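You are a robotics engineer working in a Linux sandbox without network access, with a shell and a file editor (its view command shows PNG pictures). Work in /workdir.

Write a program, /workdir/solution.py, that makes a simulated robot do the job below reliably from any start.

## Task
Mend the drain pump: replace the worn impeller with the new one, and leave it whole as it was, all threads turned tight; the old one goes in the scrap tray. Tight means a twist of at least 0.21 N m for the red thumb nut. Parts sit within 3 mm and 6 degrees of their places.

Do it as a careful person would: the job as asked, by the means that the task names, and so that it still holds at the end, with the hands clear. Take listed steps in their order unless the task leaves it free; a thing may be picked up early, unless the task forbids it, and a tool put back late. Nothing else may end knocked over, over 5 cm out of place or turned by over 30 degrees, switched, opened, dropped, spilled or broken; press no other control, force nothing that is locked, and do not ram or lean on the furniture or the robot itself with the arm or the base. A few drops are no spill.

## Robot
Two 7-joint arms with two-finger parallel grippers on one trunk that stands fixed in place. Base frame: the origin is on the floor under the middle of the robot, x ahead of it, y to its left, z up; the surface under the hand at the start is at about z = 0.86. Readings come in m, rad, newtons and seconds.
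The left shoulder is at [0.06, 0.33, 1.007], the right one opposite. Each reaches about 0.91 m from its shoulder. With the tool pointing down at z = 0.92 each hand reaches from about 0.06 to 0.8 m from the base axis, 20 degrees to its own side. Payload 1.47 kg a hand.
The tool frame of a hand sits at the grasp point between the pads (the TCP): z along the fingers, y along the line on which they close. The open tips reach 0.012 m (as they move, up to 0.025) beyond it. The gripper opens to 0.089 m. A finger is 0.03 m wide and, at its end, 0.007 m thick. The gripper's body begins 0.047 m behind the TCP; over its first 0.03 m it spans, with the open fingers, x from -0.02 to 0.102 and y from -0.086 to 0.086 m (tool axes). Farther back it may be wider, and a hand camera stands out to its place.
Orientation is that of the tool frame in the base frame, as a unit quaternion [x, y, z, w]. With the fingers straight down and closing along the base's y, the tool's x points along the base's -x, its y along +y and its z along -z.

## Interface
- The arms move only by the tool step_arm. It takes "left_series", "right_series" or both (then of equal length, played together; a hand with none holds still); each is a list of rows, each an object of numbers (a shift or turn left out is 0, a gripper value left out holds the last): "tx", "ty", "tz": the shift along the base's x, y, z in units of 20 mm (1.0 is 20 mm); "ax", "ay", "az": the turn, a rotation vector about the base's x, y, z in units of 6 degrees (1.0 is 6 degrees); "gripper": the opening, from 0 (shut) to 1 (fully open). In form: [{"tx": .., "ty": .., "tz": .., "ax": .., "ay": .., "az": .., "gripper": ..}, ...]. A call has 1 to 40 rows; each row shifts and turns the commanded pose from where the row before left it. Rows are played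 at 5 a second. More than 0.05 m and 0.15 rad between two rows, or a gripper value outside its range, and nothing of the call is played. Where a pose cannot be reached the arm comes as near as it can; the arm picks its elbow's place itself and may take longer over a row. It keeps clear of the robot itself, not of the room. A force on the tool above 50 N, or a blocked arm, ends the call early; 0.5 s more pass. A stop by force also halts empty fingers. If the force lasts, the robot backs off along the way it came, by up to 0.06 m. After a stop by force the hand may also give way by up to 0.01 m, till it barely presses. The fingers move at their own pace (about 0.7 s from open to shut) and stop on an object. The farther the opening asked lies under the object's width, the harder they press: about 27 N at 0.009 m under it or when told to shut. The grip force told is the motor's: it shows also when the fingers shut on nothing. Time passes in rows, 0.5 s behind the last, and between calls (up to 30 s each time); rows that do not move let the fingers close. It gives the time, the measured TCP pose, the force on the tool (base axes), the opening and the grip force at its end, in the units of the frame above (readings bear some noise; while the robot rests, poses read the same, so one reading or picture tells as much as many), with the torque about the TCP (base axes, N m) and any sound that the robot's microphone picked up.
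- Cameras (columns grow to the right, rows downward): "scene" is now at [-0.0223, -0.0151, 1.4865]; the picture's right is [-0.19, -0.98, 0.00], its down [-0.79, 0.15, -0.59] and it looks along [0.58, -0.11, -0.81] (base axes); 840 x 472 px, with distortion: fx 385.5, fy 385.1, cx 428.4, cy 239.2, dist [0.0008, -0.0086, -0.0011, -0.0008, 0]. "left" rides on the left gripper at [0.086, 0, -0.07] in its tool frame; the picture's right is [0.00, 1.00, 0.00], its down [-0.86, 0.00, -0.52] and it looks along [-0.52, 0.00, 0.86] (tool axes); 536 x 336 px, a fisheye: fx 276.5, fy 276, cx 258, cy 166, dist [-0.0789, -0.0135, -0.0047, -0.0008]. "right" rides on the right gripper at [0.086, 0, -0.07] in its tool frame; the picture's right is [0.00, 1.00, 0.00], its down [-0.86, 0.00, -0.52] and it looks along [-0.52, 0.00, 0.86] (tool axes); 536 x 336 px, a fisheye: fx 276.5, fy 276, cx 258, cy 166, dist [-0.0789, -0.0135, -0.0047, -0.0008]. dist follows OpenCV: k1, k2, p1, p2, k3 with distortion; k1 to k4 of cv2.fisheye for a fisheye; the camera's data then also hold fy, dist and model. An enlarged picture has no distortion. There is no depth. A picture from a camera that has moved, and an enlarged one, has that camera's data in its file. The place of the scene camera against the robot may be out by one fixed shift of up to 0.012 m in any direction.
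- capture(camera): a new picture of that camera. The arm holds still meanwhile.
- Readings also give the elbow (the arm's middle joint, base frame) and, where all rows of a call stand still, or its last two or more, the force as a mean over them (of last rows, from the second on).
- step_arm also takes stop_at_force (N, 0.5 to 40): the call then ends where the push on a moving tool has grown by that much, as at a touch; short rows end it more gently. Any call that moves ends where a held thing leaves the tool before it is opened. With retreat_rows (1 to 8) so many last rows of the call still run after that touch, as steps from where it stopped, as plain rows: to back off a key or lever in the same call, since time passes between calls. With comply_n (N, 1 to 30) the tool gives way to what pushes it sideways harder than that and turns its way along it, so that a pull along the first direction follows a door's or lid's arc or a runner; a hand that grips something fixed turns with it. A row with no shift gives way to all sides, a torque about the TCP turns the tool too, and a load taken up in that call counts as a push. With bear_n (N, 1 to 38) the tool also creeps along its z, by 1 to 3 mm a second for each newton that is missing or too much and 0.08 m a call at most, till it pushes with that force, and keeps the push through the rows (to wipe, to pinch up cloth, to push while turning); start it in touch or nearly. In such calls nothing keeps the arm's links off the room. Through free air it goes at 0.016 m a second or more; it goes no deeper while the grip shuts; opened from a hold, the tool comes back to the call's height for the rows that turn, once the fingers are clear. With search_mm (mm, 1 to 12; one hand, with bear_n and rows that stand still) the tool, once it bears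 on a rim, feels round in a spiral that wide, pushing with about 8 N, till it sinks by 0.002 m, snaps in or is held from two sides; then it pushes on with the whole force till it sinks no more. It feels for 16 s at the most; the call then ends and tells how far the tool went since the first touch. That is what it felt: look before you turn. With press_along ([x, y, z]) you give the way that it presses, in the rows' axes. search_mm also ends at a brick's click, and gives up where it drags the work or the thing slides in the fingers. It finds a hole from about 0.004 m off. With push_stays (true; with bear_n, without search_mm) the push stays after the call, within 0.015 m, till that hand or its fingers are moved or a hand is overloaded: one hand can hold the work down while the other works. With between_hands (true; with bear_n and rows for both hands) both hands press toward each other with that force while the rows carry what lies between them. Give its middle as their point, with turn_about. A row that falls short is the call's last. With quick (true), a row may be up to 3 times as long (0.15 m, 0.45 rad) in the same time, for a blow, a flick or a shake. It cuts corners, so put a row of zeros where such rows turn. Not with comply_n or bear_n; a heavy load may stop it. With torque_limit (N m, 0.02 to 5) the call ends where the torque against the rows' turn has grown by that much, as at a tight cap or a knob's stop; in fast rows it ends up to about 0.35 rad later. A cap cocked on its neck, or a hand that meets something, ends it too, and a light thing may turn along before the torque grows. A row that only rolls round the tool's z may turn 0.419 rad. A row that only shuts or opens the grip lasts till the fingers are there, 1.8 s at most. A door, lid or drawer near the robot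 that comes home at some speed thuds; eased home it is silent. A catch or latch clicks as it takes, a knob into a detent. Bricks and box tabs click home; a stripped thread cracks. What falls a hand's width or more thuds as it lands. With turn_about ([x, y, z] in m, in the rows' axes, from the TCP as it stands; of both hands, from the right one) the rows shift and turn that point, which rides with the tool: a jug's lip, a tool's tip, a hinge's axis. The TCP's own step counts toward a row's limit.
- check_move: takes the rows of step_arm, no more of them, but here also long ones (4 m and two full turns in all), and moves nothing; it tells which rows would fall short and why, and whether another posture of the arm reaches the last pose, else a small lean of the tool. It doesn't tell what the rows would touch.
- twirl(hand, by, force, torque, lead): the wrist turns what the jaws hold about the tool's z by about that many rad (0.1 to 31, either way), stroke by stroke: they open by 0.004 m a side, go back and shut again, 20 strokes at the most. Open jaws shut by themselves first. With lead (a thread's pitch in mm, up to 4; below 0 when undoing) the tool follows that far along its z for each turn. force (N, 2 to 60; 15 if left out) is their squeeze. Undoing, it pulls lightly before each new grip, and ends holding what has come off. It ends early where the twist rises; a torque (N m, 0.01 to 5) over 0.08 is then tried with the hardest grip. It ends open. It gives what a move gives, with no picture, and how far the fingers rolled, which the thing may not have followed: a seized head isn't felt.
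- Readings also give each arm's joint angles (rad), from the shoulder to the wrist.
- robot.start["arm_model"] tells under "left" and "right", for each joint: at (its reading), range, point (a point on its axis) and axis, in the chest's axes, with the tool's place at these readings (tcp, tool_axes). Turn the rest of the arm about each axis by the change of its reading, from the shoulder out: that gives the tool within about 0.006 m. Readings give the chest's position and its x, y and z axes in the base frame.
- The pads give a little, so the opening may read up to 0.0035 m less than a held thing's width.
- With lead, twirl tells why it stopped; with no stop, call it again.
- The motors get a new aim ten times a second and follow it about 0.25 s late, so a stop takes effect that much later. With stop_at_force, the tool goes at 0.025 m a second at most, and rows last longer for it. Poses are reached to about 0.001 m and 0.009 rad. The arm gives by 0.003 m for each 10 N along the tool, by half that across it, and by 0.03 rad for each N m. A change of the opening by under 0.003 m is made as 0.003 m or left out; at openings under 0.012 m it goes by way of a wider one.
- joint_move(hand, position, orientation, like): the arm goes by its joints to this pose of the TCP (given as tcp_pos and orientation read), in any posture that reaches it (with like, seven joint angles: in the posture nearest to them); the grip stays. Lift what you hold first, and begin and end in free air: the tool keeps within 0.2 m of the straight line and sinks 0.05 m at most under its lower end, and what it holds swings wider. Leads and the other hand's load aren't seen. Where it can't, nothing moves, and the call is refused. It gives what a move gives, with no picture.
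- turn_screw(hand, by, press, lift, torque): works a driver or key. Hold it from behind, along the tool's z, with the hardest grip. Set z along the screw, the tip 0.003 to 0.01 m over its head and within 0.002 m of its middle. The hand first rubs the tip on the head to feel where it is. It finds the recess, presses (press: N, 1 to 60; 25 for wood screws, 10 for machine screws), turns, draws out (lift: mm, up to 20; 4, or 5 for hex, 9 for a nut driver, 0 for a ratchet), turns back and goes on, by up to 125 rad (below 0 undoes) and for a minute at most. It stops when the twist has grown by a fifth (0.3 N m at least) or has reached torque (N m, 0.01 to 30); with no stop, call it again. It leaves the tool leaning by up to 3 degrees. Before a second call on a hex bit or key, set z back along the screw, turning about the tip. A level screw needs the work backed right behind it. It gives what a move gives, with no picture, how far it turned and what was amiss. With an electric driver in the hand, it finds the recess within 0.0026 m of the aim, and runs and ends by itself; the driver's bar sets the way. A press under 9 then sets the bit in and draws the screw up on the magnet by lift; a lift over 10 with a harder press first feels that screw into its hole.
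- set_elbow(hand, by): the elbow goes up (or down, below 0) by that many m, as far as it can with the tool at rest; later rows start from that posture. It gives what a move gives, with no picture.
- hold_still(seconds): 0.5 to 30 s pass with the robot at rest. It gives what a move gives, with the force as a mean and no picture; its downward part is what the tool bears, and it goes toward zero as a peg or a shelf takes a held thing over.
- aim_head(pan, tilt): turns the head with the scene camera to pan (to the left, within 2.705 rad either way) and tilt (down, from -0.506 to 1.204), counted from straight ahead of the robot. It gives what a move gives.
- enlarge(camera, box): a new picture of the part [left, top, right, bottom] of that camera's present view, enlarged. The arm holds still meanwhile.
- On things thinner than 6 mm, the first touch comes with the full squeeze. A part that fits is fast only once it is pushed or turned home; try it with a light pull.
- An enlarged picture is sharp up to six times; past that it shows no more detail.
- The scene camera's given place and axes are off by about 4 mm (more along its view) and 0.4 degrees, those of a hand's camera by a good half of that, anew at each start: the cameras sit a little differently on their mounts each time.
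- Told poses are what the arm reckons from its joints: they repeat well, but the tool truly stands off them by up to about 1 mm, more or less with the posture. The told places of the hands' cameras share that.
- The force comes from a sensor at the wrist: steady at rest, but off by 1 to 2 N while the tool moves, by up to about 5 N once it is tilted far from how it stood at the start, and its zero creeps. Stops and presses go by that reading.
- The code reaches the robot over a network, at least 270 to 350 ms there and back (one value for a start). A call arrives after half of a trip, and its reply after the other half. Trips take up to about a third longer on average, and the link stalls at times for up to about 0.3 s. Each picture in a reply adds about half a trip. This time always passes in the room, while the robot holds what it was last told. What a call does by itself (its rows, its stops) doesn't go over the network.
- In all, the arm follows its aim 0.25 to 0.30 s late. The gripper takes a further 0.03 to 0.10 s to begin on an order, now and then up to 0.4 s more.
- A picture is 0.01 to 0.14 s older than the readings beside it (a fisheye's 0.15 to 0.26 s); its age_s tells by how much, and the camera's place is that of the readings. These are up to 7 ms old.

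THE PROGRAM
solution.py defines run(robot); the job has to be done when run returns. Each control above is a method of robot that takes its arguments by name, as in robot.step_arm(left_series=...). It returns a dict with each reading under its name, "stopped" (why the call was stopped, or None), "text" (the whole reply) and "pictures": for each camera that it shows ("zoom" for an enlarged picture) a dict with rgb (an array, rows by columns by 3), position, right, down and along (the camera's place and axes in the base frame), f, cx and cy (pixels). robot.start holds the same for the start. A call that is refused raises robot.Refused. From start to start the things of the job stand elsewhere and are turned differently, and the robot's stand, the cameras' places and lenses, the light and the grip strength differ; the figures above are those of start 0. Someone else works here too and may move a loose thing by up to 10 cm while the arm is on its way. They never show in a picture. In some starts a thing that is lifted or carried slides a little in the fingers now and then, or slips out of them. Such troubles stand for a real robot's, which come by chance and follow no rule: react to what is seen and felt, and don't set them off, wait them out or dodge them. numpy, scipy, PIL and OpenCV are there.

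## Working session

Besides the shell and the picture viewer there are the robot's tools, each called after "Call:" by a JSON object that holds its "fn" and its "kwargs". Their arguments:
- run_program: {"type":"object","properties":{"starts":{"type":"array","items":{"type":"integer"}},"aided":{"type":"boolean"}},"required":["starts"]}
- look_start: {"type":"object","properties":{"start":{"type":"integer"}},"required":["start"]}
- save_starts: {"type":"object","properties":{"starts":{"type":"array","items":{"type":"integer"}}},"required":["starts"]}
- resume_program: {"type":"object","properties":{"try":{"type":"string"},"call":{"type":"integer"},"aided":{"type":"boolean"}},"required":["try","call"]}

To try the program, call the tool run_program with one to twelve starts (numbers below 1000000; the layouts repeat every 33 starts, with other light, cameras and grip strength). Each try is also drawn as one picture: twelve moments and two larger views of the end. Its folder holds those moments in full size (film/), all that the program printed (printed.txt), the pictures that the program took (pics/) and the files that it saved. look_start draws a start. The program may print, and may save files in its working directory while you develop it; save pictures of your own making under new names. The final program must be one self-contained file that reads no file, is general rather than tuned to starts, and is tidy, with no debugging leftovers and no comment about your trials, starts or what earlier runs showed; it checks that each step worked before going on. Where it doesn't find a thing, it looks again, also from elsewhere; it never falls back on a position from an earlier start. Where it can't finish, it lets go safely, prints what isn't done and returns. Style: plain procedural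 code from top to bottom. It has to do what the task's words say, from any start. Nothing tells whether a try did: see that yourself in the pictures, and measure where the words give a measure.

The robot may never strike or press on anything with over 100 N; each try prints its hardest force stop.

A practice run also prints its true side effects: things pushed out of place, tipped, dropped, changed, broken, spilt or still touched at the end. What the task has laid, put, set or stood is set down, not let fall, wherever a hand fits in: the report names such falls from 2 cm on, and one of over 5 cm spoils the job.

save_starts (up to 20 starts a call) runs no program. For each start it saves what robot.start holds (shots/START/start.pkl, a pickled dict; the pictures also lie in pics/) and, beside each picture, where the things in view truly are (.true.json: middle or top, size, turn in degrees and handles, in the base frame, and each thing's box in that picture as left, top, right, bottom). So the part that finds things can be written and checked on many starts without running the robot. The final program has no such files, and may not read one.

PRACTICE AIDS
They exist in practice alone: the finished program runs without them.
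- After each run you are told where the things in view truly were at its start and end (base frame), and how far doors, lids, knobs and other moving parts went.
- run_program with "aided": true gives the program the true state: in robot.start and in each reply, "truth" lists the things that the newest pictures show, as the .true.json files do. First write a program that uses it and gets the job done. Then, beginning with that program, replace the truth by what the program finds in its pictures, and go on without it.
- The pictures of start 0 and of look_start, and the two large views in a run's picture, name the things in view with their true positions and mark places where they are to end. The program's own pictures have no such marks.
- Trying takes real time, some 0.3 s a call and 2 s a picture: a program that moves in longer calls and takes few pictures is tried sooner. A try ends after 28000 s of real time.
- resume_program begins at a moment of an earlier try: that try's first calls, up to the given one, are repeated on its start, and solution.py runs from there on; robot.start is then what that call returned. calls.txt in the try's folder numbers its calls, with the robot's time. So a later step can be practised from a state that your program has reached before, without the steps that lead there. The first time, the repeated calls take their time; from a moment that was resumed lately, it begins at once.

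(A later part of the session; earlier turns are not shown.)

View /workdir/tmp/a.png

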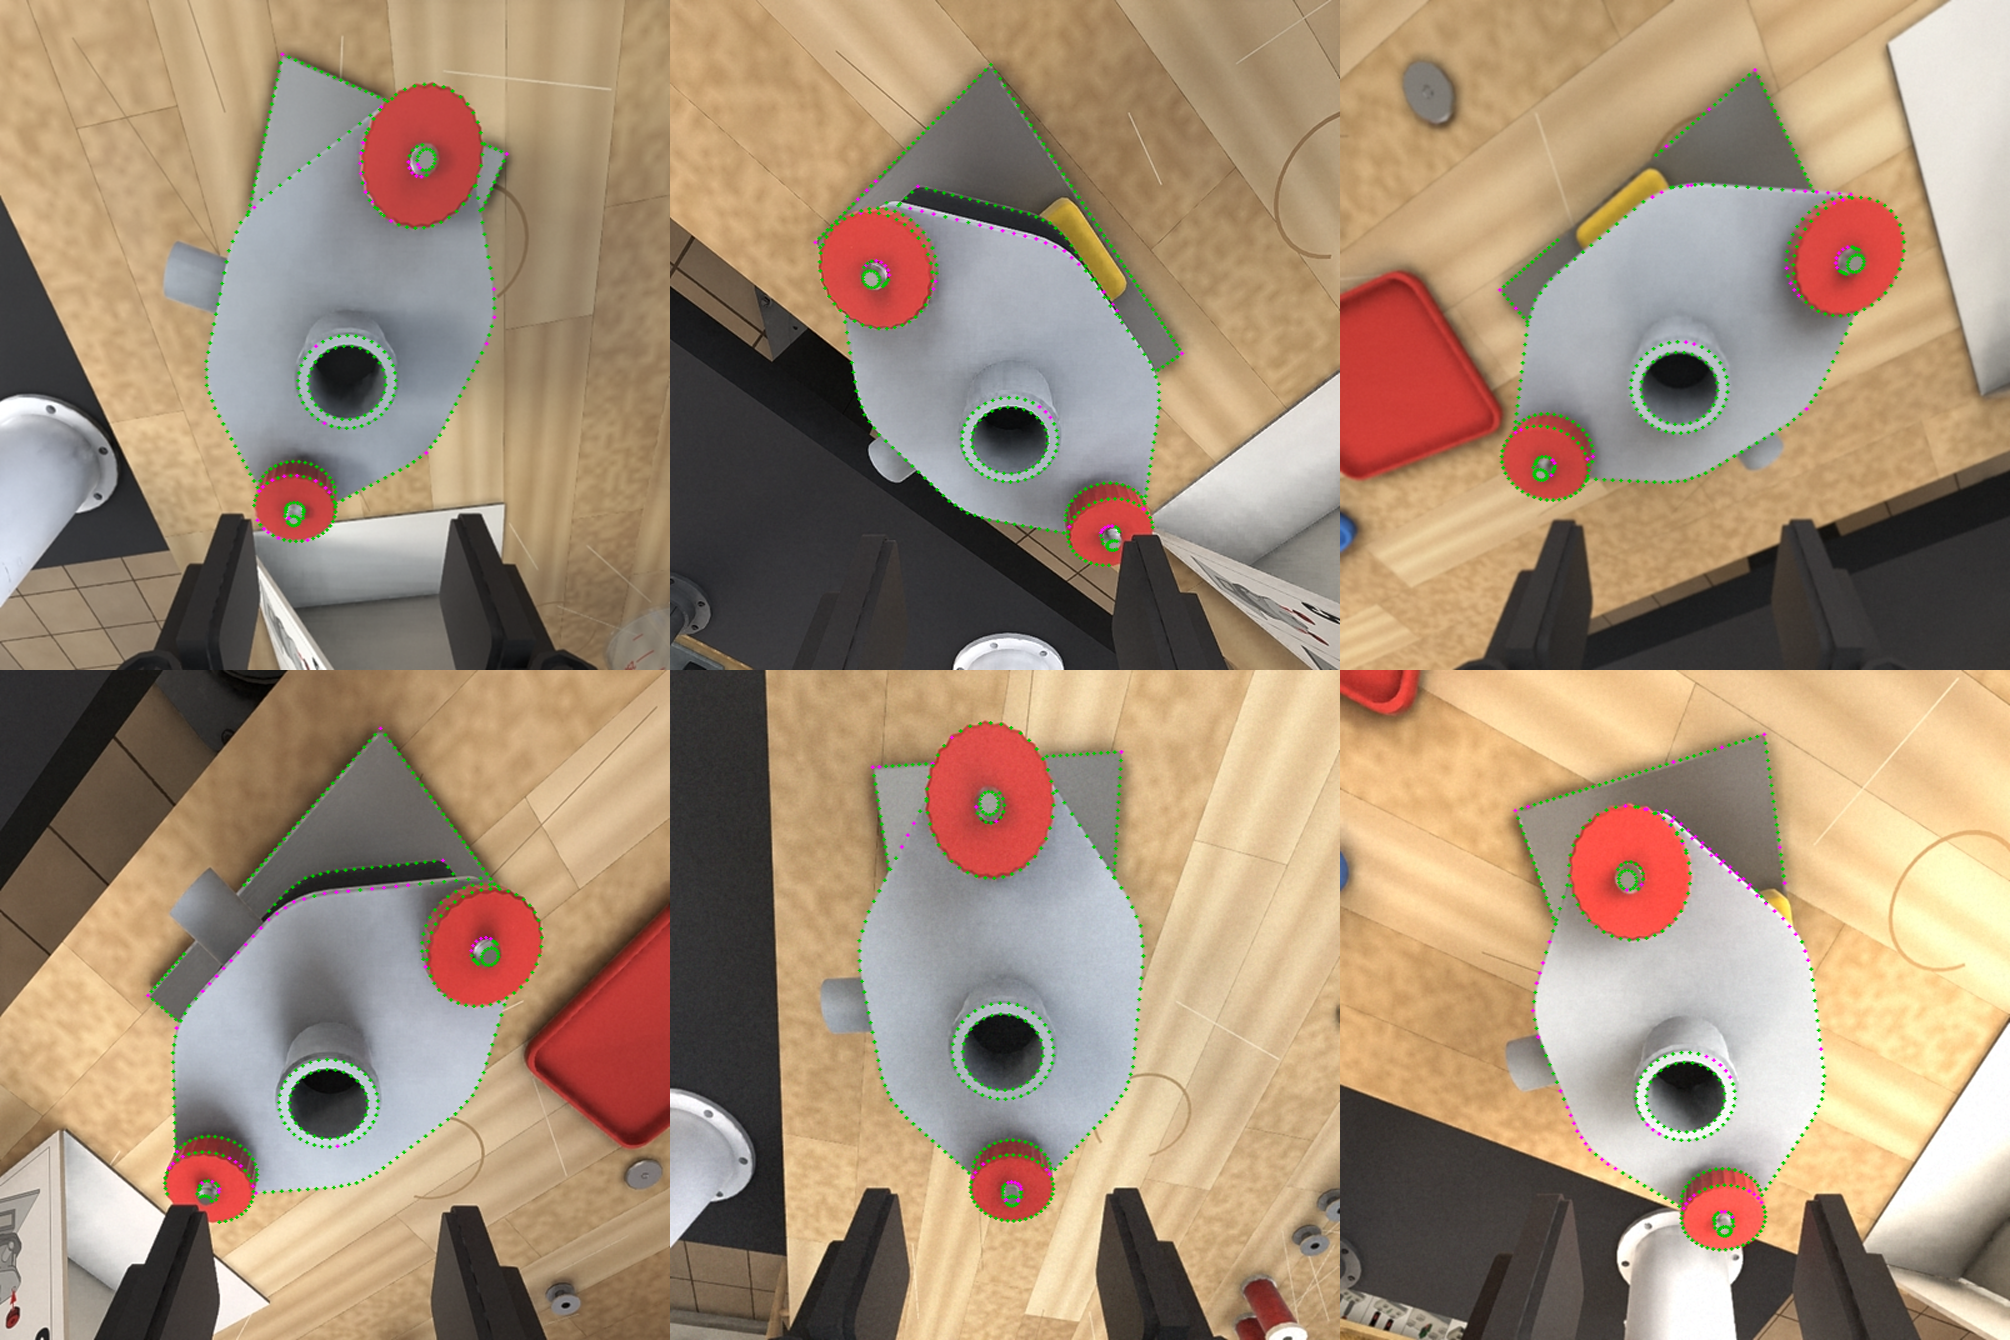

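```bash
cd /workdir; for r in 014 015; do echo == $r; cut -c1-150 runs/${r}_start4/log.txt | head -75; done
```

```text
== 014
screw [ 0.3975 -0.2309  1.0207] 136.3 [3.6, 0.4, -0.2] [-0.11, 0.01, 0.02] 0.0277 21.8 
     [('drain pu', [0.386, -0.179, 0.934], -78.0, 0), ('pump cov', [0.375, -0.181, 0.976], -78.0, 0), ('red thum', [0.25, -0.118, 0.868], 28.0, 0), ('
screw [ 0.3974 -0.2309  1.0205] 136.6 [2.3, 0.4, -0.5] [-0.18, -0.01, 0.01] 0.0281 26.6 
screw [ 0.3975 -0.2309  1.0207] 136.3 [2.7, -1.0, -0.5] [-0.11, 0.01, 0.03] 0.0281 27.4 
screw [ 0.3974 -0.2307  1.0208] 136.6 [3.0, -0.3, -0.5] [0.01, -0.04, 0.02] 0.0281 27.4 
     [('drain pu', [0.386, -0.179, 0.934], -78.0, 0), ('pump cov', [0.375, -0.181, 0.976], -78.0, 0), ('red thum', [0.25, -0.118, 0.868], 28.0, 0), ('
screw [ 0.3975 -0.231   1.0208] 136.3 [3.8, 0.2, -0.5] [-0.1, 0.02, 0.02] 0.0277 27.4 
screw [ 0.3972 -0.2304  1.0209] 136.6 [3.1, 0.2, -0.4] [-0.06, -0.07, 0.01] 0.0277 27.3 
screw [ 0.3971 -0.2309  1.021 ] 136.5 [2.7, -0.2, -0.5] [0.0, -0.07, 0.02] 0.0271 22.9 
     [('drain pu', [0.386, -0.179, 0.934], -78.0, 0), ('pump cov', [0.375, -0.181, 0.976], -78.0, 0), ('red thum', [0.25, -0.118, 0.868], 28.0, 0), ('
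screw [ 0.3977 -0.2309  1.0207] 136.2 [1.8, -2.4, -1.0] [-0.03, -0.08, 0.02] 0.0271 21.7 
screw [ 0.3975 -0.2312  1.021 ] 136.3 [2.0, -2.1, -0.3] [-0.03, -0.12, 0.02] 0.0277 27.6 
screw [ 0.3973 -0.2308  1.0206] 136.3 [3.3, 0.8, -0.5] [-0.12, 0.01, 0.03] 0.0277 27.5 
     [('drain pu', [0.386, -0.179, 0.934], -78.0, 0), ('pump cov', [0.375, -0.181, 0.976], -78.0, 0), ('red thum', [0.25, -0.118, 0.868], 28.0, 0), ('
screw [ 0.3968 -0.2302  1.0209] -87.9 [-0.4, 0.1, -0.4] [-0.1, -0.03, -0.14] 0.0271 26.8 stopped in row 6 (right hand): the torque grew by the amount 
     [('drain pu', [0.386, -0.179, 0.934], -78.0, 0), ('pump cov', [0.375, -0.182, 0.977], -78.0, 1), ('red thum', [0.25, -0.118, 0.868], 28.0, 0), ('
hard [ 0.3969 -0.2302  1.0209] -87.7 [-0.4, 0.0, -0.2] [-0.1, -0.04, -0.07] 0.0271 26.2 
tw [ 0.3969 -0.2302  1.0209] -89.7 [0.6, 0.6, -0.7] [-0.13, 0.08, 0.08] 0.0271 26.3 
tw [ 0.3969 -0.2302  1.0209] -92.1 [0.1, 0.1, -0.4] [-0.03, 0.0, 0.14] 0.0271 25.6 
tw [ 0.3969 -0.2302  1.0209] -94.2 [0.2, 0.1, -0.2] [-0.02, 0.02, 0.17] 0.0271 25.5 
     [('drain pu', [0.386, -0.179, 0.934], -78.0, 0), ('red thum', [0.25, -0.118, 0.868], 28.0, 0), ('red thum', [0.397, -0.231, 0.995], 132.0, 0)]
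tw [ 0.3969 -0.2301  1.0209] -96.5 [-0.1, 0.5, -0.1] [-0.08, -0.07, 0.17] 0.0271 26.3 
tw [ 0.3969 -0.2301  1.0209] -98.9 [-0.4, 0.7, -0.2] [-0.11, -0.13, 0.19] 0.0271 25.8 
tw [ 0.3969 -0.2301  1.0208] -101.1 [-0.1, 0.8, -0.1] [-0.14, -0.07, 0.2] 0.0271 26.2 
     [('drain pu', [0.386, -0.179, 0.934], -78.0, 0), ('red thum', [0.25, -0.118, 0.868], 28.0, 0), ('red thum', [0.397, -0.231, 0.995], 125.0, 0)]
tw [ 0.397  -0.2302  1.021 ] -103.4 [1.4, 0.3, -0.3] [-0.08, 0.0, 0.12] 0.0271 25.9 
tw [ 0.397  -0.2302  1.021 ] -105.7 [0.9, 0.3, -0.3] [-0.08, -0.09, 0.12] 0.0271 26.3 
tw [ 0.397  -0.2302  1.021 ] -108.1 [0.8, 0.1, -0.4] [-0.06, -0.01, 0.11] 0.0271 26.1 
     [('drain pu', [0.386, -0.179, 0.934], -78.0, 0), ('red thum', [0.25, -0.118, 0.868], 28.0, 0), ('red thum', [0.397, -0.231, 0.995], 119.0, 0)]
tw [ 0.397  -0.2302  1.021 ] -110.4 [-0.5, 0.9, -0.3] [-0.18, -0.13, 0.21] 0.0271 25.7 
tw [ 0.397  -0.2302  1.021 ] -112.6 [0.0, -0.1, -0.5] [0.02, 0.04, 0.14] 0.0271 26.4 
tw [ 0.397  -0.2302  1.021 ] -114.7 [-0.4, 0.2, -0.2] [-0.02, 0.02, 0.13] 0.0271 26.3 
     [('drain pu', [0.386, -0.179, 0.934], -78.0, 0), ('red thum', [0.25, -0.118, 0.868], 28.0, 0), ('red thum', [0.397, -0.231, 0.995], 112.0, 0)]
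tw [ 0.3971 -0.2302  1.021 ] -117.1 [-1.0, 1.0, -0.1] [-0.09, -0.09, 0.21] 0.0271 26.0 
tw [ 0.3971 -0.2302  1.021 ] -119.5 [0.1, 0.6, -0.4] [-0.19, -0.06, 0.2] 0.0271 26.0 
     [('drain pu', [0.386, -0.179, 0.934], -78.0, 0), ('pump cov', [0.375, -0.182, 0.977], -78.0, 2), ('red thum', [0.25, -0.118, 0.868], 28.0, 0), ('
== 015
loosen [ 0.3966 -0.2304  1.0209] -45.1 [-0.4, 0.5, -0.6] [-0.1, -0.04, -0.04] 0.0271 25.9 
     [('drain pu', [0.386, -0.179, 0.934], -78.0, 0), ('pump cov', [0.375, -0.182, 0.977], -78.0, 1), ('red thum', [0.25, -0.118, 0.868], 28.0, 0), ('
seek [ 0.3731 -0.1253  1.0214] -17.7 [-7.0, -2.9, 5.1] [-0.1, 0.05, -0.04] 0.0271 22.2 the right tool went since the first touch: [-0.0007, 0.0013, -0
screw [ 0.3736 -0.1254  1.0207] 118.8 [-6.9, -2.8, 5.1] [-0.07, 0.01, 0.02] 0.0271 22.0 
screw [ 0.3728 -0.1227  1.0165] 118.9 [-7.2, 3.6, 1.6] [0.0, -0.03, 0.01] 0.0281 27.8 
screw [ 0.3733 -0.1232  1.0146] 118.7 [-6.4, 1.9, 0.5] [0.03, -0.02, 0.0] 0.0271 22.4 
screw [ 0.3728 -0.1238  1.0129] 154.5 [-0.3, 0.6, -0.5] [-0.1, 0.07, -0.05] 0.0277 24.7 stopped in row 10 (right hand): the torque grew by the amount 
     [('drain pu', [0.386, -0.176, 0.934], -77.0, 0), ('pump cov', [0.376, -0.179, 0.976], -77.0, 1), ('red thum', [0.374, -0.125, 0.999], -110.0, 0),
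snug [ 0.3988 -0.2285  1.0161] -40.9 [-0.2, 1.2, -0.6] [-0.08, -0.05, -0.02] 0.0281 24.9 stopped in row 3 (right hand): the torque grew by the amount 
hard [ 0.3988 -0.2285  1.0161] -40.9 [0.0, 0.8, -0.2] [-0.11, 0.0, -0.01] 0.0281 25.2 
tw [ 0.3988 -0.2285  1.0161] -43.5 [-0.4, 0.5, -0.2] [-0.06, -0.07, 0.06] 0.0281 24.9 
tw [ 0.3987 -0.2285  1.0161] -46.5 [-0.2, 0.1, -0.3] [-0.04, -0.01, 0.06] 0.0281 24.2 
tw [ 0.3987 -0.2285  1.0161] -49.4 [0.0, 0.6, -0.4] [-0.09, -0.01, 0.07] 0.0281 24.9 
tw [ 0.3987 -0.2285  1.016 ] -52.0 [-0.4, -0.1, -0.4] [-0.01, -0.07, 0.07] 0.0281 24.1 
tw [ 0.3986 -0.2285  1.016 ] -55.0 [-0.4, 0.4, -0.2] [-0.08, -0.08, 0.08] 0.0281 24.6 
tw [ 0.3986 -0.2285  1.016 ] -57.5 [-0.6, 0.7, -0.2] [-0.11, -0.09, 0.07] 0.0281 24.6 
tw [ 0.3985 -0.2285  1.016 ] -60.5 [-0.5, 0.7, -0.4] [-0.12, -0.1, 0.09] 0.0281 25.3 
tw [ 0.3985 -0.2285  1.016 ] -63.6 [0.1, 0.3, -0.1] [-0.09, -0.02, 0.11] 0.0281 25.0 
tw [ 0.3986 -0.2286  1.016 ] -66.3 [-0.4, 0.2, -0.2] [-0.05, -0.11, 0.11] 0.0281 24.7 
tw [ 0.3985 -0.2286  1.016 ] -69.4 [-0.2, 0.6, -0.6] [-0.09, 0.03, 0.1] 0.0281 24.6 
tw [ 0.3985 -0.2286  1.016 ] -71.8 [-0.2, 0.4, -0.2] [-0.09, -0.07, 0.13] 0.0281 25.2 
tw [ 0.3985 -0.2284  1.016 ] -74.8 [-0.3, 0.7, -0.1] [-0.14, 0.09, 0.14] 0.0281 25.0 
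tw [ 0.3985 -0.2285  1.0159] -77.8 [-0.8, -0.2, 0.5] [-0.02, -0.09, 0.12] 0.0281 25.0 
tw [ 0.3985 -0.2285  1.0159] -80.5 [0.4, 0.9, -0.3] [-0.09, -0.04, 0.13] 0.0281 25.0 
tw [ 0.3985 -0.2282  1.0159] -83.5 [0.8, 1.6, -0.1] [-0.11, 0.1, 0.12] 0.0277 24.6 
tw [ 0.3985 -0.2283  1.0159] -86.5 [-0.8, 0.8, -0.1] [-0.12, -0.13, 0.09] 0.0277 23.2 
tw [ 0.3985 -0.2285  1.0159] -89.4 [-0.9, -0.4, 0.0] [-0.04, -0.02, 0.03] 0.0271 24.0 
tw [ 0.3984 -0.2284  1.0158] -91.9 [1.0, 1.2, -0.4] [-0.17, -0.03, 0.13] 0.0271 23.3 
tw [ 0.3984 -0.2281  1.0158] -94.6 [0.5, 1.9, -0.4] [-0.17, 0.07, 0.16] 0.0271 23.5 
tw [ 0.3985 -0.2281  1.0158] -97.4 [0.7, 0.6, -0.3] [-0.11, 0.1, 0.16] 0.0267 22.8 
tw [ 0.3984 -0.2281  1.0158] -100.6 [-0.9, 0.5, -0.2] [-0.13, -0.13, 0.18] 0.0271 22.6 
tw [ 0.3984 -0.2281  1.0158] -103.5 [-0.2, 0.4, -0.2] [-0.08, -0.03, 0.18] 0.0271 22.9 
     [('drain pu', [0.386, -0.177, 0.934], -77.0, 0), ('pump cov', [0.376, -0.18, 0.977], -77.0, 2), ('red thum', [0.374, -0.125, 0.999], -110.0, 0), 
hard [ 0.3728 -0.1243  1.0165] -28.4 [1.0, 3.9, 0.0] [-0.16, 0.0, -0.02] 0.0277 27.4 
tw [ 0.3728 -0.1243  1.0165] -31.2 [0.8, 3.4, -0.1] [-0.04, -0.02, 0.01] 0.0277 28.2 
tw [ 0.3728 -0.1243  1.0165] -34.1 [0.4, 4.4, -0.1] [-0.16, -0.07, 0.02] 0.0277 27.7 
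tw [ 0.3728 -0.1242  1.0165] -36.8 [0.9, 3.7, -0.1] [-0.1, -0.02, 0.02] 0.0277 27.4 
tw [ 0.3729 -0.1241  1.0165] -39.9 [0.8, 3.7, -0.2] [-0.15, -0.06, 0.02] 0.0277 27.8 
tw [ 0.3729 -0.1241  1.0165] -42.7 [1.1, 4.0, -0.2] [-0.16, 0.01, 0.02] 0.0277 27.3 
tw [ 0.3729 -0.1241  1.0165] -45.5 [0.8, 3.6, -0.1] [-0.07, -0.01, 0.02] 0.0277 27.3 
tw [ 0.373  -0.124   1.0164] -48.3 [1.3, 4.0, -0.3] [-0.13, 0.06, 0.02] 0.0277 27.8 
tw [ 0.3729 -0.124   1.0164] -51.3 [1.3, 5.6, -0.7] [-0.07, 0.01, 0.0] 0.0277 27.4 
tw [ 0.3727 -0.124   1.0164] -53.9 [2.3, 6.9, -0.1] [-0.11, 0.08, 0.02] 0.0277 28.3 
tw [ 0.3725 -0.1239  1.0164] -56.8 [1.5, 6.7, -0.4] [-0.12, 0.03, 0.01] 0.0277 27.5 
tw [ 0.3725 -0.1239  1.0164] -59.7 [1.8, 6.6, -0.2] [-0.15, 0.05, 0.01] 0.0277 27.3 
tw [ 0.3724 -0.1239  1.0164] -62.5 [1.9, 6.4, -0.2] [-0.12, 0.04, 0.02] 0.0277 27.7 
tw [ 0.3724 -0.1239  1.0164] -65.6 [2.2, 6.2, 0.0] [-0.07, 0.05, 0.02] 0.0277 27.3 
tw [ 0.3724 -0.1239  1.0164] -68.3 [2.5, 6.7, -0.6] [-0.14, 0.2, -0.01] 0.0277 27.9 
tw [ 0.3724 -0.1239  1.0164] -71.3 [2.1, 6.1, -0.4] [-0.1, 0.03, 0.01] 0.0277 26.9 
tw [ 0.3724 -0.1239  1.0163] -74.2 [2.8, 6.1, 0.0] [-0.09, 0.11, 0.01] 0.0277 27.4 
tw [ 0.3724 -0.1239  1.0164] -76.9 [1.6, 6.4, -0.6] [-0.11, -0.03, 0.01] 0.0277 26.9 
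tw [ 0.3725 -0.124   1.0164] -79.6 [2.0, 6.3, -0.2] [-0.1, 0.01, 0.01] 0.0277 27.2 
tw [ 0.3725 -0.124   1.0164] -82.9 [2.3, 6.0, -0.7] [-0.03, 0.09, -0.02] 0.0271 27.3 
tw [ 0.3725 -0.1241  1.0164] -85.7 [0.6, 3.4, -0.5] [-0.08, 0.02, -0.03] 0.0271 27.8 
tw [ 0.3726 -0.1241  1.0164] -88.5 [1.2, 3.9, -0.8] [-0.03, 0.24, 0.02] 0.0271 26.3 
tw [ 0.3726 -0.1241  1.0164] -91.3 [1.7, 4.6, -0.5] [-0.07, 0.3, -0.03] 0.0271 26.9 
     [('drain pu', [0.385, -0.177, 0.934], -76.0, 0), ('pump cov', [0.375, -0.18, 0.977], -76.0, 2), ('red thum', [0.373, -0.125, 0.998], -170.0, 0), 
```

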